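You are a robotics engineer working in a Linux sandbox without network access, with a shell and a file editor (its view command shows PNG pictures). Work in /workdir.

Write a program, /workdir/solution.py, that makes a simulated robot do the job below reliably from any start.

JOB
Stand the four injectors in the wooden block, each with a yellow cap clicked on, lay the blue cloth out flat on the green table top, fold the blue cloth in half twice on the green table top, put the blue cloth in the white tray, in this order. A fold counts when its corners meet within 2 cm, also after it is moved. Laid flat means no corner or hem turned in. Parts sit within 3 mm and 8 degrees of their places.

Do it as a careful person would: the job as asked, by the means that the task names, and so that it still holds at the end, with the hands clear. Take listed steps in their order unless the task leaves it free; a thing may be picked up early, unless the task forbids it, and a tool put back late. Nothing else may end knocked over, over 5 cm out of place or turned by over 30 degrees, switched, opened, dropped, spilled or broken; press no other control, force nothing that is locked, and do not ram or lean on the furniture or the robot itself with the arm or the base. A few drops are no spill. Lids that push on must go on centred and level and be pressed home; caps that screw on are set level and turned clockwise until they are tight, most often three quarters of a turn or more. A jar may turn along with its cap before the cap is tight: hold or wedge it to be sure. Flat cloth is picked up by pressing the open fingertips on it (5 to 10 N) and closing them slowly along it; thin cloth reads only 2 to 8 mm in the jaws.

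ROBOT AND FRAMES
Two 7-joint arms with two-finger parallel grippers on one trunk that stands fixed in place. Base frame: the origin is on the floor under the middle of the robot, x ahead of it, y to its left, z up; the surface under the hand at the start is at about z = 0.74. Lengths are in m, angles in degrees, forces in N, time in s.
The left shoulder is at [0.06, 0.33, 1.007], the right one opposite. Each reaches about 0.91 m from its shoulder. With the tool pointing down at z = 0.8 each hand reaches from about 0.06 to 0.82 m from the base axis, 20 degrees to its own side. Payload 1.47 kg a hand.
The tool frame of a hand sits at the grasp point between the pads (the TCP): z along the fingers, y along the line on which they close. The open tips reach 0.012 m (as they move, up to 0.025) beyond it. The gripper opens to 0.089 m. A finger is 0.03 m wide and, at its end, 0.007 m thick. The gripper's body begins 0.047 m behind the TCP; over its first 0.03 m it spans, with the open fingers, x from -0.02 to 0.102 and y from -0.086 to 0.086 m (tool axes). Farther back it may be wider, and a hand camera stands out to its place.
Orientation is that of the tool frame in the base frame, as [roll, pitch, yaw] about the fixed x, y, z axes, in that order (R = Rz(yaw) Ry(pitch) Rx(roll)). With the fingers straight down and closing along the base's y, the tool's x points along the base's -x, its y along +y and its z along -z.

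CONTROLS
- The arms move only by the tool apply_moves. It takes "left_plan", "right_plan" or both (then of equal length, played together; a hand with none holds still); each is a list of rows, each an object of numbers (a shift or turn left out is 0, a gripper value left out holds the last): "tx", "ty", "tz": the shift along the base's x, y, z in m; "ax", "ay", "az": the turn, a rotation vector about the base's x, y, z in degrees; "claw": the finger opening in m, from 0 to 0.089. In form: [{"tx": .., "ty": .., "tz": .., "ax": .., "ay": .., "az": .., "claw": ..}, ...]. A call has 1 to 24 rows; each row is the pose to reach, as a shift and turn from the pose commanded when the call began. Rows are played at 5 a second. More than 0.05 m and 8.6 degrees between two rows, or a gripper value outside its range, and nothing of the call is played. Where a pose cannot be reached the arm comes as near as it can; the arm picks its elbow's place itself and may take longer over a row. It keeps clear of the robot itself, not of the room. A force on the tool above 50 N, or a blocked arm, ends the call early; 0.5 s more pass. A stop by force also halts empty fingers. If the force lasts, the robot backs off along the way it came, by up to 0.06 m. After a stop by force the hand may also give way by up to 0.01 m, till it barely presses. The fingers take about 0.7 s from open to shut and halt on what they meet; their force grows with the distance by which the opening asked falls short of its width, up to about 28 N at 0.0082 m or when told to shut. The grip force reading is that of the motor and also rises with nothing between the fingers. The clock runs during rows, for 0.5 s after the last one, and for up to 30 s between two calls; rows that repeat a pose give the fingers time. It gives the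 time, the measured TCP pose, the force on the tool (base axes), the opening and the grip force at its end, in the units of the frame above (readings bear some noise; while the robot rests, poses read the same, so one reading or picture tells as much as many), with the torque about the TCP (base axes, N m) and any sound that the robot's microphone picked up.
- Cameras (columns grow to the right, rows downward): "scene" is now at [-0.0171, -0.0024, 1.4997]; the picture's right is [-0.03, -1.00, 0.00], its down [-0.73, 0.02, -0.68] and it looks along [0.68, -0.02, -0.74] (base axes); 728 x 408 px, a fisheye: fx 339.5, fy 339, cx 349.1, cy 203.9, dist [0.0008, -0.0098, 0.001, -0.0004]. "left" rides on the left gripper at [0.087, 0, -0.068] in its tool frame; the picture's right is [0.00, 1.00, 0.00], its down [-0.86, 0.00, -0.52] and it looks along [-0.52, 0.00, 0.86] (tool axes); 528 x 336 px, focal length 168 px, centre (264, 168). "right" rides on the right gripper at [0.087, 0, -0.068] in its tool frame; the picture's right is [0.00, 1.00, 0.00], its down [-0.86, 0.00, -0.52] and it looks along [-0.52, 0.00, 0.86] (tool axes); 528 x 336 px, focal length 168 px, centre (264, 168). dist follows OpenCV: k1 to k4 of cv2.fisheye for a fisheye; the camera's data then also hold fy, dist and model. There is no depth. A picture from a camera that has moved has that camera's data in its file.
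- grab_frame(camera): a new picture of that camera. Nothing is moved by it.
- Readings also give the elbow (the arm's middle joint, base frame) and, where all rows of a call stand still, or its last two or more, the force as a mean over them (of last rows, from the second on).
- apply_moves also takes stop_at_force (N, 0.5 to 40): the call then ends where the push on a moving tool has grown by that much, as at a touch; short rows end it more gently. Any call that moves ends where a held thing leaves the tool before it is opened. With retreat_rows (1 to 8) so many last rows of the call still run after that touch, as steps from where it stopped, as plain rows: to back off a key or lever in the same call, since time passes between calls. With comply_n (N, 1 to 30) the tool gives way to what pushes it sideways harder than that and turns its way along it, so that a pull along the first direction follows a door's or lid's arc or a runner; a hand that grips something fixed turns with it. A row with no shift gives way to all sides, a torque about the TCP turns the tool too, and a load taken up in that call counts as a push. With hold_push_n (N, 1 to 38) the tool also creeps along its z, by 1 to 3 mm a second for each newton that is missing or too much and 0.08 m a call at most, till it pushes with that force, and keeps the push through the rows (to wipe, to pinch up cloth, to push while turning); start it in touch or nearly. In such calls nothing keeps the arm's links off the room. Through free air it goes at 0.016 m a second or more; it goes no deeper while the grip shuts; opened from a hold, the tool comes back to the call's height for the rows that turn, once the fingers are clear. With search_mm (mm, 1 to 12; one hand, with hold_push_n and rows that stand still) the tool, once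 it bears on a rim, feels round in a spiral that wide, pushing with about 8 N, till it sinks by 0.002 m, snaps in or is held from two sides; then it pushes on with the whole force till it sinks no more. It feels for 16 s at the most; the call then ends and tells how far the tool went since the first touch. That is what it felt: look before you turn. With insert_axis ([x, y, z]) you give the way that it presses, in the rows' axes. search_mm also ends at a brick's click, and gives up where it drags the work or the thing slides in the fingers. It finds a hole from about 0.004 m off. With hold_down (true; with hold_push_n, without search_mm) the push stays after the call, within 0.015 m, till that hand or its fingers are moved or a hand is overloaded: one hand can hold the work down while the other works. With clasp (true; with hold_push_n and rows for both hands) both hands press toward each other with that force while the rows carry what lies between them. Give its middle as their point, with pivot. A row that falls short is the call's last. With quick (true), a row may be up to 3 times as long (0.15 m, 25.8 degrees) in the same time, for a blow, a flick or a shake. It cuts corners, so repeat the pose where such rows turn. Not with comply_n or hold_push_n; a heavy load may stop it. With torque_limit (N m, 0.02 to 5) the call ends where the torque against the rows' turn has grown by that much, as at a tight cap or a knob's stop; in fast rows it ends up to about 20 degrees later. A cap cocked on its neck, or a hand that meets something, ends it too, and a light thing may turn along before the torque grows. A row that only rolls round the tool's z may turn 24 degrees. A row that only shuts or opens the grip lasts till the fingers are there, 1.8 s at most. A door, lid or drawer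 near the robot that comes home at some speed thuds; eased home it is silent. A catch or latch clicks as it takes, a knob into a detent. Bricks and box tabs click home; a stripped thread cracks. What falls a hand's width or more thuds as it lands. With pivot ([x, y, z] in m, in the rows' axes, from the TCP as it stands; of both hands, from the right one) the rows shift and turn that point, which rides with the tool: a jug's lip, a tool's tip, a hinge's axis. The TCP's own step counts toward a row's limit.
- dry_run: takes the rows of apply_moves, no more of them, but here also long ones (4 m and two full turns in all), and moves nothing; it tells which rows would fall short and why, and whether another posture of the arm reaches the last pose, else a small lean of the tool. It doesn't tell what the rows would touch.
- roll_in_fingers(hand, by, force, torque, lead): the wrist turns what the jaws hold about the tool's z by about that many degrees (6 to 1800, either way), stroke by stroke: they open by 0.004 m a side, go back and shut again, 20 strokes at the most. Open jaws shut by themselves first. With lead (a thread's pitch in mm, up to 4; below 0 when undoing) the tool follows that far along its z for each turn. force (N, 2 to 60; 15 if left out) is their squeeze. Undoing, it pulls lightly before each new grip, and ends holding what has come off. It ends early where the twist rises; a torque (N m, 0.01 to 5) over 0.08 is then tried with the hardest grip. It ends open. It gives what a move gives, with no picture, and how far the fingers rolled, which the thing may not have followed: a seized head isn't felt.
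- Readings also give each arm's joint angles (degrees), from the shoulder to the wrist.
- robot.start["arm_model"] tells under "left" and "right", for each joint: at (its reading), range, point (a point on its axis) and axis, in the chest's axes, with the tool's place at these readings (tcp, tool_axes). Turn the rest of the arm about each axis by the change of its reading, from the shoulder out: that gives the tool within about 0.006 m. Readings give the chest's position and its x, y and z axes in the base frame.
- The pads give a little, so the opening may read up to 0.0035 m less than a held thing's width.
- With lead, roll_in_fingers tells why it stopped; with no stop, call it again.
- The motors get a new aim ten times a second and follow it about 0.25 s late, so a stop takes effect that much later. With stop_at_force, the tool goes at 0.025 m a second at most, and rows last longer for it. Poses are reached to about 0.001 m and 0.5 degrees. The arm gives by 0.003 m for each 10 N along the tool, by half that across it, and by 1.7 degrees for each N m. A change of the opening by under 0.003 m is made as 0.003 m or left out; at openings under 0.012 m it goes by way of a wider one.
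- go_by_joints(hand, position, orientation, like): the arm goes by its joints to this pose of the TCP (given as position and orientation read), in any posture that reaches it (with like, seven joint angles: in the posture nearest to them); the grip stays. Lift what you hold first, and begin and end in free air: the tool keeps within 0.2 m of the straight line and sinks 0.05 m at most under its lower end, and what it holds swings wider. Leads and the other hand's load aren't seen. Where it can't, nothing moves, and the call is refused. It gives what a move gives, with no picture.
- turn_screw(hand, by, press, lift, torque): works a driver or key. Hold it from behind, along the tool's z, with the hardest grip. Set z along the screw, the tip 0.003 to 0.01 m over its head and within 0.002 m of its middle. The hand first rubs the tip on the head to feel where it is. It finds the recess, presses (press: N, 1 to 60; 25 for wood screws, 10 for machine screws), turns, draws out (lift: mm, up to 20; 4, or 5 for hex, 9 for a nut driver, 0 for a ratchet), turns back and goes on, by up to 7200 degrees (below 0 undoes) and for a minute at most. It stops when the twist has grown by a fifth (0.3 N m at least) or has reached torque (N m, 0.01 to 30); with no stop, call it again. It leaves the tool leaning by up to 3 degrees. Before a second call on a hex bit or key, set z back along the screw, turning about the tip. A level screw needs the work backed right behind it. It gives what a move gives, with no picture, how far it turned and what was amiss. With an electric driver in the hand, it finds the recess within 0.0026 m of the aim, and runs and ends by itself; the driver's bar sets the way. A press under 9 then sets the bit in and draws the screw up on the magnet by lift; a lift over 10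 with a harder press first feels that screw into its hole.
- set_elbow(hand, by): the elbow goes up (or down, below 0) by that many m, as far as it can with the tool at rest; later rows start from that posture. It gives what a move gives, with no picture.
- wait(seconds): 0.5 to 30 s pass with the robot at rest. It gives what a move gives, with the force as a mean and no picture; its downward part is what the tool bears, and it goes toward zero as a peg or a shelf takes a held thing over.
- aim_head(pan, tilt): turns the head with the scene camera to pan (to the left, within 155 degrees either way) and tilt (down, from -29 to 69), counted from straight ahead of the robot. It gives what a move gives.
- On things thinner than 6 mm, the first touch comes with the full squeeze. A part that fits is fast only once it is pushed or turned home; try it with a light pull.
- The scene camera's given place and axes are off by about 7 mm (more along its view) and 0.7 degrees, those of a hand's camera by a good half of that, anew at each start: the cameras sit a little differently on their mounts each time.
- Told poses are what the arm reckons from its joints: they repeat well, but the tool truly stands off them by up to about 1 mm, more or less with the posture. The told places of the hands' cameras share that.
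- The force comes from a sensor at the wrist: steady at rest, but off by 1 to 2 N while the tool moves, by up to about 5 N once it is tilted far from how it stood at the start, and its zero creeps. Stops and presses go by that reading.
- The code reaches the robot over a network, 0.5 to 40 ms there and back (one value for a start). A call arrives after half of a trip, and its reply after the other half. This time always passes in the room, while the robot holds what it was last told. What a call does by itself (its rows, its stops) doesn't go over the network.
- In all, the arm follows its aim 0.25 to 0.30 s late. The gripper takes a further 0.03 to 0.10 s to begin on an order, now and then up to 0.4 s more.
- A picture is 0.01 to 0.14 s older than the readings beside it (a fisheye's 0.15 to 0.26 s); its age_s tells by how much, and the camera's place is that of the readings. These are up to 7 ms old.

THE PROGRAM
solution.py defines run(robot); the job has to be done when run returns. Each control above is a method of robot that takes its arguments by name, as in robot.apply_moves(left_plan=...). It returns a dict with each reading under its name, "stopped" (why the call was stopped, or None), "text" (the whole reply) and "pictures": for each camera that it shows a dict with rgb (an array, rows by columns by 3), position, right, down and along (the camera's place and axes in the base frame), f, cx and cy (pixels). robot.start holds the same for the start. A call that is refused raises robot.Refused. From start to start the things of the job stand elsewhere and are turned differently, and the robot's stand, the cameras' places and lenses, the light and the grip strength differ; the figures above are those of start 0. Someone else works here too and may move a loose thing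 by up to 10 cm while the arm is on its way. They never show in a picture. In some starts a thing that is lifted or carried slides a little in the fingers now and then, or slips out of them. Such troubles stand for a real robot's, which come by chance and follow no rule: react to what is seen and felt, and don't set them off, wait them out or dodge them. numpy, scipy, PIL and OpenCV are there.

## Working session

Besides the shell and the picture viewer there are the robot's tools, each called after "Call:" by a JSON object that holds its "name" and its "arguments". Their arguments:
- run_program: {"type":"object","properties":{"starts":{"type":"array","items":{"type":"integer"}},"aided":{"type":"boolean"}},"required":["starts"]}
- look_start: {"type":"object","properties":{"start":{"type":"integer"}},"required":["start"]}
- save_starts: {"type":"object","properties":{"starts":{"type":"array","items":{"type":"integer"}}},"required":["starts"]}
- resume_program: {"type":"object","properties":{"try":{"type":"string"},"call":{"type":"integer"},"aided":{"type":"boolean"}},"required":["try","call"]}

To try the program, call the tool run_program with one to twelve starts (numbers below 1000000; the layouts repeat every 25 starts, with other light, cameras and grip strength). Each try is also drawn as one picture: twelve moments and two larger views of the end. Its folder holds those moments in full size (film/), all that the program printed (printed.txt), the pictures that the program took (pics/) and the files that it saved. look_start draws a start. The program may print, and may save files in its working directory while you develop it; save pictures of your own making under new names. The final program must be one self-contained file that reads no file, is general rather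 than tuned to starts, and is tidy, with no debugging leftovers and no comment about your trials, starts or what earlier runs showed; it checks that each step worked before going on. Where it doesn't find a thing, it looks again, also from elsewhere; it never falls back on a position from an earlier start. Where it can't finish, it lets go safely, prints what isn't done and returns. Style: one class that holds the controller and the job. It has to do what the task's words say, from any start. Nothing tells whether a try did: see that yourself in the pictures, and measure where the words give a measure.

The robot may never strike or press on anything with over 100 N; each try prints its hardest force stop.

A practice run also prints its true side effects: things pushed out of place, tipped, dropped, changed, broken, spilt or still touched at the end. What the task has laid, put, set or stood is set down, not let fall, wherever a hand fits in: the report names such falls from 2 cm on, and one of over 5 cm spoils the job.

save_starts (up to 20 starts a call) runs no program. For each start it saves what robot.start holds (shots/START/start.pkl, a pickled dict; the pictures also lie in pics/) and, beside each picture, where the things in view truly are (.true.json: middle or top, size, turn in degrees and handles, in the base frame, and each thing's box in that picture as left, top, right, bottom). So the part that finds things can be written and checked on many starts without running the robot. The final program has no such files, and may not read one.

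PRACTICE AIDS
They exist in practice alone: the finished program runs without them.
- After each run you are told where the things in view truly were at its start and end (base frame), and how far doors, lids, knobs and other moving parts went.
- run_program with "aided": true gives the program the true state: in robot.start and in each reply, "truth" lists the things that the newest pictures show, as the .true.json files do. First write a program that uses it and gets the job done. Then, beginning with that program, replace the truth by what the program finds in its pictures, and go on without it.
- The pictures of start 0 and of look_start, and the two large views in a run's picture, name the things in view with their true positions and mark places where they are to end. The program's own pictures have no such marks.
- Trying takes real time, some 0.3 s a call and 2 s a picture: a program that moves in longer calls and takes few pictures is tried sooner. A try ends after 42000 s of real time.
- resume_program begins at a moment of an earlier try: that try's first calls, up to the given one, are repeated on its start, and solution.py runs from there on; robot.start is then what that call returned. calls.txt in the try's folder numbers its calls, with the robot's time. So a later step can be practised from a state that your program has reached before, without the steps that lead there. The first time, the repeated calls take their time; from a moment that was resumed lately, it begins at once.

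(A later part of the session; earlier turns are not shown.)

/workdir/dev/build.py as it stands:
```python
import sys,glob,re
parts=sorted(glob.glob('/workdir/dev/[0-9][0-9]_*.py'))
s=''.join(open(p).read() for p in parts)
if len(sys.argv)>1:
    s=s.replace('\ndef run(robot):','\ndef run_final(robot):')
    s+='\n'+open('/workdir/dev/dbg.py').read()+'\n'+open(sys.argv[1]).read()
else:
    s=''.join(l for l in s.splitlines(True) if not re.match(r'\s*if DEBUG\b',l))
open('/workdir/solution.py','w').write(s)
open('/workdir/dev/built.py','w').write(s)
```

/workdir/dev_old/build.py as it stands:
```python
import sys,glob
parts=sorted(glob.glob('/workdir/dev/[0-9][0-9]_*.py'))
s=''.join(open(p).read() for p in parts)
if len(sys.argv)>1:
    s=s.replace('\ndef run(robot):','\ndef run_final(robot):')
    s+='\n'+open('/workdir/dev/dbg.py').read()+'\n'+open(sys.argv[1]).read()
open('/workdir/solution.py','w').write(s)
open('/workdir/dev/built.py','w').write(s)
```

```bash
cd /workdir; cat dev/11_looking.py dev/12_handling.py | grep -v 'if DEBUG'
```

```text
    # ------------------------------------------------------------------ looking

    def view(self, hand):
        """A new picture of a hand's camera, with its pose and its colours set right."""
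        self.call("wait", seconds=0.5)
        view = make_view(self.call("grab_frame", camera=hand)["pictures"][hand], self.mounts[hand], self.gains[hand])
        if self.width(hand) < OPEN - 0.004:
            points, hidden = gripper_points(round(self.width(hand), 3)), np.zeros(view.free.shape, np.uint8)
            for side in (1, -1):
                finger = points[(side * points[:, 1] >= 0) & (points[:, 2] > -0.016)]
                cv2.fillConvexPoly(hidden, cv2.convexHull(project(view, placed(finger, [self.pose(hand)])[0]).astype(np.int32)), 1)
            hidden[250:] = 1
            view.free = view.free & (cv2.dilate(hidden, np.ones((9, 9), np.uint8)) == 0)
        return read_colours(view)

    def watch(self, hand, eye, targets, liked=None):
        """A view of some places from an eye point, or from as little above it as the hand's room allows."""
        room, now = obstacles(self.scene), self.axes(hand) if liked is None else liked
        best, body = (np.inf, None), np.vstack([gripper_points(width) for width in (0.0, 0.045, OPEN)])
        for rise in np.arange(0, 0.2, 0.025):
            place, options = np.asarray(eye, float) + UP * rise, []
            for yaw, pitch in product(range(-170, 180, 20), (0, -15, -30, -45)):
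                axes = attitude(yaw, pitch)
                camera = Record(place=place, axes=axes @ CAMERA_AXES, f=185.0, centre=np.array([264.0, 168.0]))
                missed = 1 - sample(gripper_mask(), project(camera, targets)).mean()
                turn = Rotation.from_matrix(axes @ now.T).magnitude()
                options.append((5 * missed + (0.15 if liked is None else 0.8) * turn + 12 * rise + 0.3 * attitude_costs(axes, self.azimuth(hand, place)), axes))
            for cost, axes in sorted(options, key=lambda option: option[0]):
                pose = (place - axes @ CAMERA_AT, axes)
                if cost < best[0] and clearance(room, placed(body, [pose]))[0] > 0.015:
                    effort = strain(self.posture(hand, *pose))
                    if effort < 1.1:
                        best = min(best, (cost + effort ** 2, pose), key=lambda option: option[0])
        if best[1] is not None:
            self.travel(hand, best[1], OPEN)
        return self.view(hand)

    def calibrate(self, hand, middle):
        """Find how the hand's camera sits on its mount, from views of the bare table."""
        azimuth, pictures = self.azimuth(hand, middle), []
        for twist, pitch, eye in ((-80, -20, (0.07, 0.0, 0.22)), (-45, -28, (-0.05, -0.04, 0.21)), (-25, 0, (0.04, -0.06, 0.18)),
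                                  (25, -28, (-0.04, 0.05, 0.25)), (40, 0, (0.08, 0.02, 0.19)), (80, -20, (-0.02, -0.05, 0.22))):
            axes = attitude(azimuth + twist, pitch)
            place = middle + eye - axes @ CAMERA_AT
            while strain(self.posture(hand, place, axes)) > 1.2 and apart(place, middle) < 0.3:
                place = place - heading(azimuth) * 0.02 * np.sign(apart(place, self.chest + self.models[hand].point[0]) - 0.45)
            self.travel(hand, (place, axes), OPEN)
            view = self.view(hand)
            pictures.append(dict(view.picture, rgb=view.rgb))
        self.mounts[hand] = mount_error(pictures, middle)

    def park(self, hand):
        place = self.chest + [0.38, SIDE[hand] * 0.45, 0.08]
        self.travel(hand, (place, attitude(0)), OPEN)

    def set_up(self):
        """Get to know the cameras and the things that stay where they are."""
        scene, views = self.scene, []
        for hand in HANDS:
            self.swing(hand, self.chest + [0.42, 0.05 + SIDE[hand] * 0.29, 0.1], attitude(0, -30))
            self.grip(hand, OPEN)
        middle = at(self.chest + [0.55, 0, 0], scene.table)
        for hand in HANDS:
            view = self.view(hand)
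            ahead, seen = from_above(view, level_grid(middle + [0.1, -0.05, 0], 0.2, 0.005))
            shown = view.rgb[is_green(view.rgb * TABLE_COLOUR / np.median(ahead[seen], axis=0)) & view.free]
            self.gains[hand] = TABLE_COLOUR / np.median(shown, axis=0)
            views.append(read_colours(make_view(view.picture, self.mounts[hand], self.gains[hand])))
        scene.edges = table_edges(views, middle)
        block = find_box(views, "block", middle + [0, 0.1, 0.062], (0.3, 0.5))
        bare = at(block.top + [0.03, -0.33, 0], scene.table)
        self.park("left")
        self.calibrate("right", bare)
        self.park("right")
        self.calibrate("left", bare)
        square = lattice((-0.12, 0, 0.2, 0.42), (-0.25, 0, 0.35), [-0.05])
        views = [self.watch("left", block.top + [0.1, side, 0.36], block.top + square) for side in (-0.15, 0.1)]
        scene.boxes = {"block": find_box(views, "block", block.top, 0.15),
                       "rack": find_box(views, "rack", at(block.top, scene.table + 0.06), 0.18, range(-40, 41, 4)),
                       "tray": find_box(views, "tray", at(block.top + [0.25, 0, 0], scene.table + 0.022), (0.15, 0.3), range(-44, 46, 4)),
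                       "basket": find_box(views, "basket", at(block.top + [0, 0.25, 0], scene.table + 0.045), 0.15, range(-24, 25, 4))}
        self.place_board()
        grid = level_grid(bare + [0, -0.25, 0.02], 0.28, 0.005)
        cloth = grid[ndimage.binary_opening(evidence(views, "blue", grid)[0] > 0.4, iterations=2)]
        if len(cloth):
            scene.heaps = [make_box((cloth.min(axis=0) + cloth.max(axis=0)) / 2 + UP * 0.03, 0.0, np.ptp(cloth, axis=0) + [0.02, 0.02, 0.05])]

    def place_board(self):
        scene, rack = self.scene, self.scene.boxes["rack"]
        board = make_box(rack.top - RACK_ON_BOARD * rack.turn[:, 0] - UP * SIZES["rack"][2], rack.yaw, SIZES["board"])
        scene.boxes["board"] = board
        scene.area = (board.top[:2] + [0.03, -0.17], np.array([0.22, 0.35]))

    def follow_box(self, views, name, reach):
        """Bring a box up to date, on the level where it shows best."""
        old, table = self.scene.boxes[name], self.scene.table
        levels = (table + 0.062, table + 0.05) if name == "block" else (old.top[2],)
        finds = [find_box(views, name, at(old.top, level), reach, old.yaw + np.arange(-32, 33, 4)) for level in levels]
        found = max(finds, key=lambda box: box.match + box.clearness + 0.1 * (box.top[2] == old.top[2]))
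        if found.match > 0.25:
            self.scene.boxes[name] = found

    def survey(self):
        """Find the block, the injectors and the caps anew, looking from more places while some are missing."""
        scene, views = self.scene, []
        eyes = [(0.02, -0.41), (0.02, -0.3), (0.02, -0.17), (0.045, -0.04), (0.045, 0.07), (-0.09, 0.05),
                (-0.08, -0.08), (0.14, 0.0), (-0.03, 0.14), (-0.08, -0.25), (0.12, -0.25)]
        if self.position("left")[1] > scene.boxes["board"].top[1] - 0.1:
            eyes[:6] = eyes[5::-1]
        for eye in eyes:
            board = scene.boxes["board"]
            targets = board.top + lattice(np.linspace(-0.14, 0.16, 5), eye[1] + np.linspace(-0.13, 0.08, 4), [0]) @ board.turn.T
            views.append(self.watch("left", board.top + board.turn @ at(eye, 0.24), targets, attitude(-90, -15)))
            if len(views) in (6, 8, 11):
                self.read_scene(views)
                if len(scene.things) == 8:
                    break

    def read_scene(self, views):
        scene = self.scene
        self.follow_box(views, "rack", 0.11)
        self.follow_box(views, "block", 0.13)
        self.place_board()
        for view in views:
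            prepare(view, scene)
        known, scene.views, scene.things = [thing.seat for thing in scene.things], views, []
        for name in ("block", "rack"):
            for index, hole in enumerate(holes_of(scene.boxes[name])):
                filled = clutter(views, hole) > (0.22 if (name, index) in known else 0.27)
                capped = name == "block" and evidence(views, "cap", hole + lattice((-0.004, 0.004), (-0.004, 0.004), [0.048]))[0].mean() > 0.55
                for kind, height, there in (("injector", 0.002, filled), ("cap", 0.043, filled and capped)):
                    if there:
                        scene.things.append(make_thing(kind, hole + UP * height, UP, (name, index)))
                        claim(views, scene.things[-1])
        for kind in PROFILES:
            scene.things += find_loose(views, scene, kind, max(4 - len(self.things(kind)), 0))

    def things(self, kind, seat=None):
        """The things of a kind: all, those in the block or the rack, or the loose ones."""
        return [thing for thing in self.scene.things if thing.kind == kind and seat in (None, thing.seat[0])]

    def look_closer(self, thing, eyes):
        """Fit a thing anew to views from close by; tell whether it is still there."""
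        scene = self.scene
        views = [self.watch("left", thing.place + eye, thing.place + lattice((-0.035, 0.035), (-0.035, 0.035), [0])) for eye in eyes]
        earlier = sorted(scene.views, key=lambda view: apart(view.place, thing.place))
        return self.refit(thing, views + earlier[:5 if thing.axis[2] > 0.45 else 2])

    def refit(self, thing, views):
        scene = self.scene
        for view in views:
            prepare(view, scene)
        for other in scene.things:
            if other is not thing:
                claim(views, other)
        if thing.kind == "cap":
            found = fit_cap(views, [(thing.place, level) for level in supports(scene, thing.place)])
        else:
            found = fit_injector(views, scene, thing)
        if found.sound and np.linalg.norm(found.place - thing.place) < 0.03:
            vars(thing).update(vars(found), examined=True)
            return True
        self.doubted.append(thing.place)
        return sum(np.linalg.norm(place - thing.place) < 0.008 for place in self.doubted) > 1

    # ------------------------------------------------------------------ handling

    def plan(self, thing, goals, scene=None):
        """The best way for the left hand to take a thing and bring it to one of the goals, or None."""
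        room, local, ways = obstacles(scene or self.scene, thing), hold_attitudes(), holds(thing.kind)
        ends, slides = [thing] + goals, exits(scene or self.scene, thing, self.least_room)
        if not slides:
            return None
        drawn_out = exit_shifts(slides[0])[[1, 2, 4]] if np.hypot(*slides[0][:2]) > 0.025 else ()
        axes = np.array([frame_of(end.axis) @ local for end in ends])
        costs = np.array([attitude_costs(turned, self.azimuth("left", end.place)) + end.cost for end, turned in zip(ends, axes)])
        for place, turned in self.failed:
            if np.linalg.norm(place - thing.place) < 0.01:
                costs[0] += 1.5 * np.exp(-((axes[0] - turned) ** 2).sum(axis=(-1, -2)) / 0.3)
        pairs = costs[0][None, :, None] + costs[1:, None]

        @lru_cache(maxsize=None)
        def judge(index, turn, lean):
            turned = axes[index, turn, lean]
            cost = hold_costs(room, ends[index], turned, ways, self.least_room, () if index else drawn_out)
            if not np.isfinite(cost).any():
                return cost
            effort = strain(self.posture("left", *hold_pose(ends[index], turned, ways[0])))
            return cost + (effort ** 2 if effort < 1.15 else np.inf)

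        best, extras = None, np.array([hold.cost for hold in ways])
        for flat in np.argsort(pairs, axis=None)[:np.isfinite(pairs).sum()]:
            goal, turn, turn_there, lean = map(int, np.unravel_index(flat, pairs.shape))
            if (best and pairs.flat[flat] > best.cost - 0.25) or judge.cache_info().misses > 3000:
                break
            if np.isfinite(judge(0, turn, lean)).any():
                total = pairs.flat[flat] + extras + judge(0, turn, lean) + judge(goal + 1, turn_there, lean)
                if total.min() < (best.cost if best else np.inf):
                    hold = ways[np.argmin(total)]
                    best = Record(cost=total.min(), thing=thing, hold=hold, goal=goals[goal], axes=axes[0, turn, lean],
                                  axes_there=axes[goal + 1, turn_there, lean], slides=slides)
        return best

    def failures(self, thing):
        """How often a hold on a thing has failed where it is now."""
        return sum(np.linalg.norm(place - thing.place) < 0.01 for place, _ in self.failed)

    def creep(self, goal, force, step=0.005):
        """Move the left hand to a place until it meets something; tell how far short it stopped."""
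        self.move("left", goal, step=step, stop_at_force=force)
        return float(np.linalg.norm(self.position("left") - goal))

    def back_off(self, opening):
        """Open the left hand's fingers and draw them out along themselves."""
        self.grip("left", opening)
        self.shift("left", -0.04 * self.axes("left")[:, 2], step=0.015)

    def holding(self, plan):
        return abs(self.width("left") - plan.hold.width) < (0.006 if plan.thing.kind == "cap" else 0.0035)

    def take(self, plan):
        """Take the planned hold and lift the thing free; tell whether it is in the hand."""
        thing, hold = plan.thing, plan.hold
        place, axes = hold_pose(thing, plan.axes, hold)
        self.failed.append((thing.place, axes))
        if not self.travel("left", (place - 0.04 * axes[:, 2], axes), hold.opening):
            return False
        if thing.seat[0] == "loose":
            view = self.view("left")
            prepare(view, self.scene)
            for other in self.scene.things:
                if other is not thing:
                    claim([view], other)
            found = fit_outline([view], thing, on_its_level, 3)
            off = found.place - thing.place
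            gone = found.seen and found.misfit > 0.5 or np.linalg.norm(off - 0.65 * (off @ thing.axis) * thing.axis) > 0.007
            if gone and self.failures(thing) < 2:
                return False
        if self.creep(place, 6) > 0.003:
            self.back_off(hold.opening)
            return False
        self.grip("left", 0.0)
        skin = skin_of(thing)
        plan.skin = (skin - place) @ axes
        if self.holding(plan):
            room, points = obstacles(self.scene, thing), np.vstack([skin, placed(gripper_points(hold.width), [(place, axes)])[0]])
            slide = max(plan.slides, key=lambda slide: min(clearance(room, points + exit_shifts(slide)[:, None]).min(), 0.002)
                        - 0.03 * np.hypot(*slide[:2]))
            if self.follow({"left": [place + slide, place + slide + UP * 0.005]}, step=0.005, stop_at_force=10) and self.holding(plan):
                self.failed.pop()
                return True
            if self.holding(plan):
                self.creep(place, 6)
        self.back_off(hold.opening)
        return False

    def bring(self, plan, above):
        """Carry the held thing to a little above its goal."""
        place, axes = hold_pose(plan.goal, plan.axes_there, plan.hold)
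        self.travel("left", (place + UP * above, axes), held=plan)
        return self.holding(plan) and np.linalg.norm(self.position("left") - place - UP * above) < 0.005

    def set_down(self, plan):
        """Put the held thing on the table at its goal, or straight below if it does not get there."""
        place = hold_pose(plan.goal, plan.axes_there, plan.hold)[0]
        if not self.bring(plan, 0.02):
            place = at(self.position("left"), place[2])
        if self.holding(plan):
            self.creep(place, 4, 0.004)
        self.back_off(min(plan.hold.opening + 0.004, OPEN))

    def free_spot(self, thing):
        """A roomy place on the bare table within easy reach of the left hand."""
        scene, board = self.scene, self.scene.boxes["board"]
        spots = at(board.top, scene.table + 0.01) + lattice(np.arange(-0.09, 0.2, 0.015), np.arange(-0.405, -0.15, 0.015), [0])
        size = 0.045 if thing.kind == "injector" else 0.01
        room = np.min([box_distance(box, spots) for box in (*scene.boxes.values(), *scene.heaps)], axis=0) - 0.03
        for other in scene.things:
            if other is not thing:
                room = np.minimum(room, thing_distance(other, spots))
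        brink = np.maximum(0.16 - inside_by(scene.edges, spots), 0)
        stained = evidence(scene.views, "injector", spots[:, None] + lattice((-0.025, 0, 0.025), (-0.025, 0, 0.025), [-0.01]))[0].mean(axis=1)
        reach = np.linalg.norm((spots - self.chest - self.models["left"].point[0])[:, :2], axis=1)
        score = np.minimum(room - size, 0.04) - 0.25 * brink - 0.03 * stained - 0.6 * np.maximum(np.abs(reach - 0.52) - 0.12, 0)
        return spots[np.argmax(score - 0.02 * np.linalg.norm(spots - thing.place, axis=1))]

    def resting_goals(self, thing, rise):
        """Ways for a thing to be set on a free spot with its axis rising by this angle; best it lies across the arm."""
        spot, goals = self.free_spot(thing), []
        drops = (0.0003,) if thing.kind == "injector" else (0.0003, 0.003)
        for turn, drop in product(range(0, 360, 30) if abs(rise) < 90 else [0], drops):
            axis = heading(self.azimuth("left", spot) + turn) * np.cos(np.radians(rise)) + UP * np.sin(np.radians(rise))
            goals.append(make_thing(thing.kind, at(spot, self.scene.table + depth_below(thing.kind, axis[2]) + drop), axis))
            goals[-1].cost = 100 * drop + (0.6 * abs(abs(wrap(turn)) - 90) / 90 if abs(rise) < 45 else 0)
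        return goals

    def slide(self, name, by):
        """Take the block, or the wall of the laundry basket, between the fingers and slide it."""
        box, options = self.scene.boxes[name], []
        room = obstacles(self.scene, box)
        if name == "block":
            spots, yaws, opening, shut = box.top + np.outer((0, 0.023, -0.023, 0.046, -0.046, 0.07, -0.07), box.turn[:, 1]), (-90, 90), 0.066, 0.0
        else:
            wall = box.top - box.turn[:, 1] * (box.half[1] - 0.003)
            spots, yaws, opening, shut = wall + np.outer((0, 0.02, -0.02, 0.04, -0.04, 0.06, -0.06), box.turn[:, 0]), (0,), 0.018, 0.013
        for spot, yaw, roll in product(spots, yaws, (0, 10, -10)):
            axes = attitude(box.yaw + yaw, 0, roll)
            pose = (spot - UP * 0.011 - axes[:, 2] * tip_reach(opening), axes)
            free = clearance(room, placed(gripper_points(opening), [(pose[0] + UP * rise, axes) for rise in (0, 0.02, 0.04)])).min()
            effort = max(strain(self.posture("left", pose[0] + part * by, axes)) for part in (0, 1))
            options.append((effort ** 2 + 10 * apart(spot, spots[0]) + abs(roll) / 20 - 300 * min(free, 0.004), free, pose))
        _, free, (place, axes) = min(options, key=lambda option: option[0])
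        if free < 0 or not self.travel("left", (place + UP * 0.05, axes), opening):
            return False
        reached = self.creep(place, 8) < 0.004
        if reached:
            self.grip("left", shut)
            start = self.position("left")
            self.creep(start + by, 22)
            done = (self.position("left") - start) * [1, 1, 0]
            self.scene.boxes[name] = make_box(box.top + done, box.yaw, 2 * box.half)
            self.slid[name] = self.slid.get(name, 0) + done
        self.grip("left", opening)
        self.shift("left", UP * 0.05, step=0.015)
        return reached
```

```bash
cd /workdir; cat dev/13_injectors.py dev/05_planning.py | grep -v 'if DEBUG'
```

```text
    # ------------------------------------------------------------------ injectors and caps

    def in_the_open(self, thing):
        return min(box_distance(box, thing.place) for box in self.scene.boxes.values()) > 0.055

    def examine(self, thing):
        """Look closely at a loose thing: an injector from two sides, a cap from above and, if it lies on its side, from both ends."""
        if thing.examined:
            return True
        if thing.kind == "injector":
            aside = unit(thing.axis * [1, 1, 0]) * 0.07
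            if thing.axis[2] > 0.8:
                prop = min((self.scene.boxes[name] for name in ("block", "rack", "basket")), key=lambda box: box_distance(box, thing.place))
                aside = prop.turn[:, np.argmin((np.abs((thing.place - prop.top) @ prop.turn) - prop.half)[:2])] * 0.1
            return self.look_closer(thing, [UP * 0.14 + aside, UP * 0.14 - aside])
        views = [self.watch("left", thing.place + UP * 0.11, thing.place + lattice((-0.02, 0.02), (-0.02, 0.02), [0]))]
        if not self.refit(thing, views):
            return False
        for end in (1, -1):
            if abs(thing.axis[2]) < 0.5 and thing.sure < 0.25:
                ends = unit(thing.axis * np.sign(thing.axis @ (thing.place - self.chest))) * end
                views.append(self.watch("left", thing.place + UP * 0.11 + ends * 0.09, thing.place + lattice((-0.02, 0.02), (-0.02, 0.02), [0])))
                self.refit(thing, views)
        return True

    def lay_out(self, thing, scene=None):
        """A plan to set a loose thing on the bare table as it lies."""
        rise = 0 if thing.kind == "injector" or abs(thing.axis[2]) < 0.5 else 90 * np.sign(thing.axis[2])
        return self.plan(thing, self.resting_goals(thing, rise), scene)

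    def turn_up(self, cap):
        """A plan to set a cap down so far turned that it tips from its top onto its side, or from there onto its rim."""
        if cap.kind != "cap" or cap.axis[2] > 0.5 or cap.sure < 0.15 and not self.in_the_open(cap):
            return None
        for goal in self.tipped:
            if cap.sure < 0.25 and apart(goal.place, cap.place) < 0.03 and goal.axis @ cap.axis < 0:
                cap.axis = -cap.axis
        return self.plan(cap, self.resting_goals(cap, 70 if cap.axis[2] > -0.5 else -20))

    def can_wait(self, thing):
        """Whether a thing can still be taken where it lies when the block is full and all is back in its place."""
        scene = self.scene
        boxes = {name: make_box(box.top - self.slid.get(name, 0), box.yaw, 2 * box.half) for name, box in scene.boxes.items()}
        things = [other for other in scene.things if other.seat[0] == "loose"]
        things += [make_thing("injector", hole + UP * 0.005, UP) for hole in holes_of(boxes["block"])]
        self.least_room = ROOMY
        return self.in_the_open(thing) or self.lay_out(thing, Record(**{**vars(scene), "boxes": boxes, "things": things})) is not None

    def next_hole(self):
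        """The injector to be, in the first free hole: filled in a row, the holes leave the hand one free side."""
        taken = [thing.seat[1] for thing in self.things("injector", "block")]
        return [make_thing("injector", hole + UP * 0.002, UP, ("block", index))
                for index, hole in enumerate(holes_of(self.scene.boxes["block"])) if index not in taken][:1]

    def move_out(self, thing):
        """Lay a thing out if it can be taken; tell whether anything was tried."""
        if self.examine(thing):
            plan = self.turn_up(thing) or self.lay_out(thing)
            if plan is None:
                return False
            if self.take(plan):
                self.set_down(plan)
                if -0.5 < plan.goal.axis[2] < -0.1:
                    self.tipped.append(plan.goal)
        return True

    def give_up_hold(self, plan):
        """Lay what the hand holds on the bare table again, as flat as the hold allows."""
        if not self.holding(plan):
            self.back_off(OPEN)
            return
        self.shift("left", UP * 0.05, step=0.015)
        local, room = frame_of(plan.goal.axis).T @ plan.axes_there, obstacles(self.scene, plan.thing)
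        options = []
        for rise in (90,) if plan.thing.kind == "cap" else (0, 12, 24, 36):
            for goal, turn in product(self.resting_goals(plan.thing, rise), range(0, 360, 15)):
                axes = frame_of(goal.axis) @ spin(UP * np.radians(turn)) @ local
                options.append((attitude_costs(axes, self.azimuth("left", goal.place)) + goal.cost + rise / 12, goal, axes))
        options.sort(key=lambda option: option[0])

        def possible(option):
            pose = hold_pose(*option[1:], plan.hold)
            return clearance(room, placed(gripper_points(plan.hold.opening), [pose]))[0] > -0.001 and strain(self.posture("left", *pose)) < 1.15

        _, plan.goal, plan.axes_there = next(filter(possible, options[:300]), options[0])
        self.set_down(plan)

    def insert(self, thing):
        """Stand an injector in a free hole of the block; tell whether anything was tried."""
        if thing.seat[0] == "loose" and not self.examine(thing):
            return True
        plan = self.plan(thing, self.next_hole())
        if plan is None or abs(plan.hold.along) > 0.027:
            return False
        if not self.take(plan):
            return True
        if self.bring(plan, 0.057) and self.sink(hold_pose(plan.goal, plan.axes_there, plan.hold)[0]):
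            self.back_off(plan.hold.opening)
        else:
            self.give_up_hold(plan)
        return True

    def sink(self, seat):
        """Lower the held injector into its hole; circling the nozzle in the hole brings the loose block into line."""
        for force in (3, 5, 8, 12):
            self.creep(seat - UP * 0.012, force, 0.004)
            left = self.position("left")[2] - seat[2]
            if left < 0.012:
                if left > 0.003:
                    self.creep(seat - UP * 0.004, 10, 0.003)
                return left > -0.009
            if left > 0.038 or self.width("left") < 0.015:
                return False
            centre = seat + UP * (max(left, 0.024) + 0.004)
            self.follow({"left": [centre] + [centre + heading(turn * 24) * (0.0072 - 0.0012 * turn / 42) for turn in range(42)] + [centre]})
        return False

    def put_on(self, cap):
        """Put a standing cap on an injector that has none; tell whether anything was tried."""
        capped = [thing.seat for thing in self.things("cap", "block")]
        goals = [make_thing("cap", injector.place + UP * 0.042, UP, injector.seat)
                 for injector in self.things("injector", "block") if injector.seat not in capped]
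        if not goals:
            return False
        if not self.examine(cap):
            return True
        plan = self.plan(cap, goals[:1]) if cap.axis[2] > 0.5 else None
        if plan is None:
            return self.move_out(cap)
        if not self.take(plan):
            return True
        seat, self.heard = hold_pose(plan.goal, plan.axes_there, plan.hold)[0], ""
        if self.bring(plan, 0.02):
            self.move("left", seat + UP * 0.015)
            self.creep(seat - UP * 0.006, 3, 0.002)
            if self.position("left")[2] > seat[2] + 0.004:
                self.call("apply_moves", left_plan=[{}] * 3, hold_push_n=10, search_mm=4)
            if -0.0045 < self.position("left")[2] - seat[2] < 0.004 and self.holding(plan):
                top = plan.goal.place + (self.position("left") - seat) * [1, 1, 0] + UP * 0.007
                self.back_off(plan.hold.opening)
                self.press(top, plan.goal.seat)
                return True
        self.give_up_hold(plan)
        return True

    def press(self, top, seat):
        """Press a cap home with the shut fingertips, and listen for its click."""
        axes = attitude(self.scene.boxes["block"].yaw - 90)
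        self.travel("left", (top + UP * (TIP + 0.012), axes), 0.0)
        self.creep(top + UP * (TIP - 0.006), 3, 0.002)
        rest = self.position("left")
        for force in (20, 38, 38):
            if "snap" not in self.heard and rest[2] > top[2] + TIP - 0.005:
                self.call("apply_moves", left_plan=[{}] * 9, hold_push_n=force)
        if "snap" in self.heard:
            self.clicked.add(seat)
        self.shift("left", UP * 0.06, step=0.02)

    def make_room(self, thing):
        """Move a cap, the block or the laundry basket away from a thing that cannot be taken."""
        boxes, caps = self.scene.boxes, [cap for cap in self.things("cap", "loose") if cap is not thing]
        board, block, basket = boxes["board"], boxes["block"], boxes["basket"]
        if any(self.move_out(cap) for cap in caps if thing_distance(thing, cap.place) < 0.045):
            return True
        away = -np.sign((thing.place - block.top) @ block.turn[:, 0]) * block.turn[:, 0]
        spare = 0.067 - (block.top - board.top) @ away
        if "basket" not in self.slid and box_distance(basket, thing.place) < (0.03 if spare > 0.015 else 0.07):
            if self.slide("basket", basket.turn[:, 1] * 0.04):
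                return True
        if spare < 0.015 or box_distance(block, thing.place) > 0.09:
            return False
        sweep = make_box(block.top + away * spare / 2, block.yaw, 2 * block.half + [spare, 0, 0.012])
        if any(self.move_out(cap) for cap in caps if box_distance(sweep, cap.place) < 0.012):
            return True
        room = obstacles(self.scene, block, board, *self.things("injector", "block"), *self.things("cap", "block"))
        front = block.place + away * block.half[0] + lattice([0], np.linspace(-1, 1, 25) * block.half[1], (-0.018, -0.01, 0.02)) @ block.turn.T
        way = 0.0
        while way < spare - 0.004 and clearance(room, front + away * (way + 0.005)) > 0.003:
            way += 0.005
        if way > 0.012 and self.slide("block", away * way):
            return True
        return "basket" not in self.slid and box_distance(basket, thing.place) < 0.07 and self.slide("basket", basket.turn[:, 1] * 0.04)

    def slide_back(self):
        """Put the block and the laundry basket back where they stood; tell whether one was moved."""
        moved = [name for name, by in list(self.slid.items()) if self.slide(name, -by)]
        for name in moved:
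            del self.slid[name]
        return bool(moved)

    def next_step(self):
        """Do the next thing that brings the injectors and caps nearer their places; tell whether there was one."""
        caps, injectors = (sorted(self.things(kind, "loose"), key=self.failures) for kind in ("cap", "injector"))
        standing = [thing for thing in injectors if thing.axis[2] > 0.9]
        lying = [thing for thing in injectors if thing.axis[2] <= 0.9]
        urgent = [thing for thing in lying + caps if not self.can_wait(thing)]
        if len(urgent) == 1 and urgent[0].kind == "injector" and self.insert(urgent[0]):
            return True
        for self.least_room in (ROOMY, TIGHT):
            if any(map(self.move_out, urgent)) or any(map(self.insert, standing + self.things("injector", "rack"))):
                return True
            if any(map(self.make_room, urgent + standing)) or any(map(self.move_out, standing)):
                return True
        if not urgent + standing and len(self.scene.things) == 8 and self.slide_back():
            return True
        for self.least_room in (ROOMY, TIGHT):
            if any(map(self.insert, lying)) or any(map(self.move_out, lying)) or any(map(self.make_room, lying)):
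                return True
        for cap in self.things("cap", "block"):
            if cap.seat not in self.clicked:
                self.heard = ""
                self.press(cap.place + UP * 0.007, cap.seat)
                return True
        for self.least_room in (ROOMY, TIGHT):
            if len(self.things("injector", "block")) == 4 and (any(map(self.put_on, caps)) or any(map(self.make_room, caps))):
                return True
        return False

    def injectors_done(self):
        return (len(self.things("injector", "block")) == 4 and not self.slid
                and sum(cap.seat in self.clicked for cap in self.things("cap", "block")) == 4)

    def stand_injectors(self):
        idle = 0
        for _ in range(50):
            self.survey()
            if self.injectors_done():
                return
            idle = 0 if self.next_step() else idle + 1
            if idle == 3:
                break
        raise Trouble("not all four injectors stand in the block with their caps clicked on")


# ---------------------------------------------------------------------- room for the hand

def lattice(xs, ys, zs):
    return np.array(list(product(xs, ys, zs)), float)


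@lru_cache(maxsize=None)
def gripper_points(opening):
    """Points on the fingers, body, camera and wrist of a hand, in tool axes."""
    profile = [(0, 7, 15), (4, 7, 15), (8, 7, 15), (13, 12, 15), (21, 12, 15), (29, 12, 15), (38, 13, 15),
               (45, 17, 14), (52, 26, 10), (58, 35, 9), (65, 45, 9), (80, 38, 9)]
    fingers = [(part * wide, side * (opening / 2 + out), tip_reach(opening) - back)
               for back, thick, wide in np.array(profile) / 1000 for side in (1, -1) for out in (0, thick)
               for part in (-1, -0.5, 0, 0.5, 1)]
    ring = np.array([heading(angle) for angle in range(0, 360, 18)])
    square = ring / np.abs(ring).max(axis=1, keepdims=True)
    return np.vstack([fingers, lattice(np.linspace(-0.024, 0.026, 5), np.linspace(-0.051, 0.051, 9), [-0.047]),
                      *[square * [wide, 0.052, 0] - UP * back for wide, back in ((0.029, 0.065), (0.032, 0.085), (0.037, 0.12))],
                      *[ring * wide - UP * back for wide, back in ((0.05, 0.16), (0.05, 0.21), (0.065, 0.26), (0.065, 0.31))],
                      lattice([-0.06, -0.045], [-0.02, 0, 0.02], [-0.072, -0.093, -0.115]),
                      lattice([0.068, 0.083, 0.098], np.linspace(-0.022, 0.022, 4), [-0.058, -0.09]),
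                      lattice([0.112], [-0.022, 0, 0.022], [-0.08])])


def obstacles(scene, *left_out):
    """What a hand must keep clear of: each with its distance function and its bounds."""
    boxes = {name: box for name, box in scene.boxes.items() if not any(box is other for other in left_out)}
    solid = [box for name, box in boxes.items() if name not in ("rack", "board", "tray")] + scene.heaps
    solid += tray_walls(boxes["tray"]) if "tray" in boxes else []
    solid += rack_parts(boxes["rack"]) if "rack" in boxes else []
    if "board" in boxes:
        solid.append(make_box(boxes["board"].top - UP * 0.001, boxes["board"].yaw, SIZES["board"]))
    if "basket" in boxes:
        basket = boxes["basket"]
        solid += [make_box(basket.top + UP * high, basket.yaw, 2 * basket.half + [-2 * inset, -2 * inset, high])
                  for high, inset in ((0.045, 0.035), (0.11, 0.08))]
    things = [thing for thing in scene.things if not any(thing is other for other in left_out)]
    parts = [(box_distance, box, np.abs(box.turn) @ box.half) for box in solid]
    parts += [(thing_distance, thing, np.abs(thing.axis) * PROFILES[thing.kind].max() + 0.012) for thing in things]
    return Record(floor=scene.table - 0.001, parts=parts,
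                  ceiling=max((shape.place[2] + bounds[2] for _, shape, bounds in parts), default=scene.table))


def clearance(room, points):
    """The least distance of each set of points from all obstacles, up to 0.02 m."""
    flat = points.reshape(-1, 3)
    least = np.minimum(flat[:, 2] - room.floor, 0.02)
    low_down = np.flatnonzero(flat[:, 2] < room.ceiling + 0.02)
    x, y, z = np.ascontiguousarray(flat[low_down].T)
    for distance, shape, bounds in room.parts:
        near = low_down[(z < shape.place[2] + bounds[2] + 0.02) & (np.abs(x - shape.place[0]) < bounds[0] + 0.02)
                        & (np.abs(y - shape.place[1]) < bounds[1] + 0.02)]
        if len(near):
            least[near] = np.minimum(least[near], distance(shape, flat[near]))
    return least.reshape(points.shape[:-1]).min(axis=-1)


def placed(points, poses):
    return np.array([place + points @ axes.T for place, axes in poses])


def hold_attitudes():
    """Tool axes in a thing's frame, by turn about its axis: closing across it at each lean, then along it both ways."""
    across = [spin(np.radians([0, lean, 0])) @ DOWN for lean in range(-180, 180, 10)]
    along = [spin(np.radians([0, 94, 0])) @ spin(UP * np.radians(quarter)) for quarter in (90, -90)]
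    return np.array([[spin(UP * np.radians(turn)) @ axes for axes in across + along] for turn in range(0, 360, 15)])


def holds(kind):
    """Ways to have a thing between the pads: across or endwise, where along it, how far aside, how deep, how wide."""
    asides = (0, 0.005, -0.005, 0.01, -0.01)
    if kind == "cap":
        spots = [(endwise, 0.0, aside, 0.014 if endwise else 0.017, 0.3 * endwise + abs(aside) * 25) for endwise in (0, 1) for aside in asides]
        spots += [(0, 0.0, side * aside, 0.017, cost) for side in (1, -1) for aside, cost in ((0.012, 1.2), (0.0135, 2.0))]
        ways = product(spots, ((0.004, 0), (0.002, 0.1), (0.0005, 0.3)), ((0.012, 0), (0.006, 0.3)))
    else:
        across = [(0, along, 0, wide, cost) for along, wide, cost in
                  ((0.019, 0.025, 0), (0.012, 0.025, 0.05), (0.026, 0.025, 0.4), (0, 0.025, 0.3), (-0.02, 0.019, 0.5),
                   (0.033, 0.025, 1.5), (-0.029, 0.019, 1.5), (0.038, 0.025, 2.5), (-0.036, 0.019, 2.5))]
        ways = [*product(across, ((0.009, 0), (0.006, 0.15), (0.003, 0.5)), ((0.014, 0), (0.007, 0.3))),
                *product([(1, 0.0075, aside, 0.075, 0.9 + abs(aside) * 40) for aside in asides], [(-0.001, 0)], [(0.012, 0)])]
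    return [Record(endwise=endwise, along=along, local=np.array([aside, 0, tip_reach(wide) - depth]), width=wide,
                   opening=round(wide + spare, 4), cost=one + two + three)
            for (endwise, along, aside, wide, one), (depth, two), (spare, three) in ways]


def hold_pose(thing, axes, hold):
    return thing.place + thing.axis * hold.along - axes @ hold.local, axes


def hold_costs(room, thing, axes, ways, least, shifts):
    """What each way of holding costs for want of room, with the hand there, on its way out and at further shifts."""
    endwise, slanted = abs(axes[:, 1] @ thing.axis) > 0.5, abs(axes[:, 2] @ thing.axis) > 0.3
    free = np.array([hold.endwise == endwise and not (slanted and hold.along < -0.01) for hold in ways]) * 0.02
    turned = {opening: gripper_points(opening) @ axes.T for opening in {hold.opening for hold in ways}}
    bodies = np.array([hold_pose(thing, axes, hold)[0] + turned[hold.opening] for hold in ways])
    backs = [UP * rise - axes[:, 2] * back for back, rise in ((0, 0), (0.008, 0), (0.02, 0), (0.04, 0), (0.04, 0.015), (0.04, 0.03))]
    for shift in (*backs, *shifts):
        open_ways = free > least
        if open_ways.any():
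            free[open_ways] = np.minimum(free[open_ways], clearance(room, bodies[open_ways] + shift))
    return np.where(free > least, 1 - np.minimum(free / 0.005, 1), np.inf)


def exit_shifts(slide):
    """The shifts along a slide and the rise that follows it."""
    return np.vstack([np.outer((0.35, 0.7, 1), slide), slide + np.outer(np.arange(0.01, 0.055, 0.01), UP)])


def exits(scene, thing, least):
    """The slides, shortest first, after which a thing can rise without catching under the rack; where room is tight, the best there is."""
    if thing.kind == "injector" and thing.axis[2] > 0.95:
        return [UP * 0.05]
    rack, room, skin = scene.boxes["rack"], obstacles(scene, *scene.things), skin_of(thing)
    away = rack.turn[:, 0] * np.sign((thing.place - rack.top) @ rack.turn[:, 0])
    along = [thing.axis * np.sign(thing.axis @ away + 1e-9)] if thing.kind == "injector" else []
    slides = [UP * 0.02] + [way * length + UP * rise for length in (0.02, 0.035, 0.05, 0.07) for way in (away, *along) for rise in (0.006, 0.0016)]
    gaps = [clearance(room, skin + exit_shifts(slide)[:, None]).min() for slide in slides]
    needed = min(clearance(room, skin) - 0.001, -0.001, max(gaps) if least < ROOMY else 0)
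    return [slide for slide, gap in zip(slides, gaps) if gap >= needed]


def attitude_costs(axes, azimuth):
    """A first guess at how awkward tool axes are: tilted, rolled or twisted far from the arm's direction."""
    tilt = np.degrees(np.arccos(np.clip(-axes[..., 2, 2], -1, 1)))
    ahead = axes[..., 0] + np.cross(axes[..., 1], -UP)
    twist = np.abs(wrap(np.degrees(np.arctan2(ahead[..., 1], ahead[..., 0])) - azimuth))
    cost = 0.5 * (tilt / 45) ** 2 + 1.5 * np.abs(axes[..., 2, 1]) + twist / 900 + np.maximum(twist - 115, 0) / 60
    return np.where((tilt < 63) & (twist < 165), cost, np.inf)
```

```bash
cd /workdir; python3 dev/build.py; python3 -m py_compile solution.py && cmp solution.py dev/final_a.txt && echo same; grep -n '#' solution.py | grep -v '# -----' | head; grep -n 'open(\|pickle\|truth' solution.py
```

```text
same
220:# Round things as stacked cylinders (from, to, radius) along an axis that points up when they stand.
1505:    def in_the_open(self, thing):
1535:        if cap.kind != "cap" or cap.axis[2] > 0.5 or cap.sure < 0.15 and not self.in_the_open(cap):
1549:        return self.in_the_open(thing) or self.lay_out(thing, Record(**{**vars(scene), "boxes": boxes, "things": things})) is not None
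```

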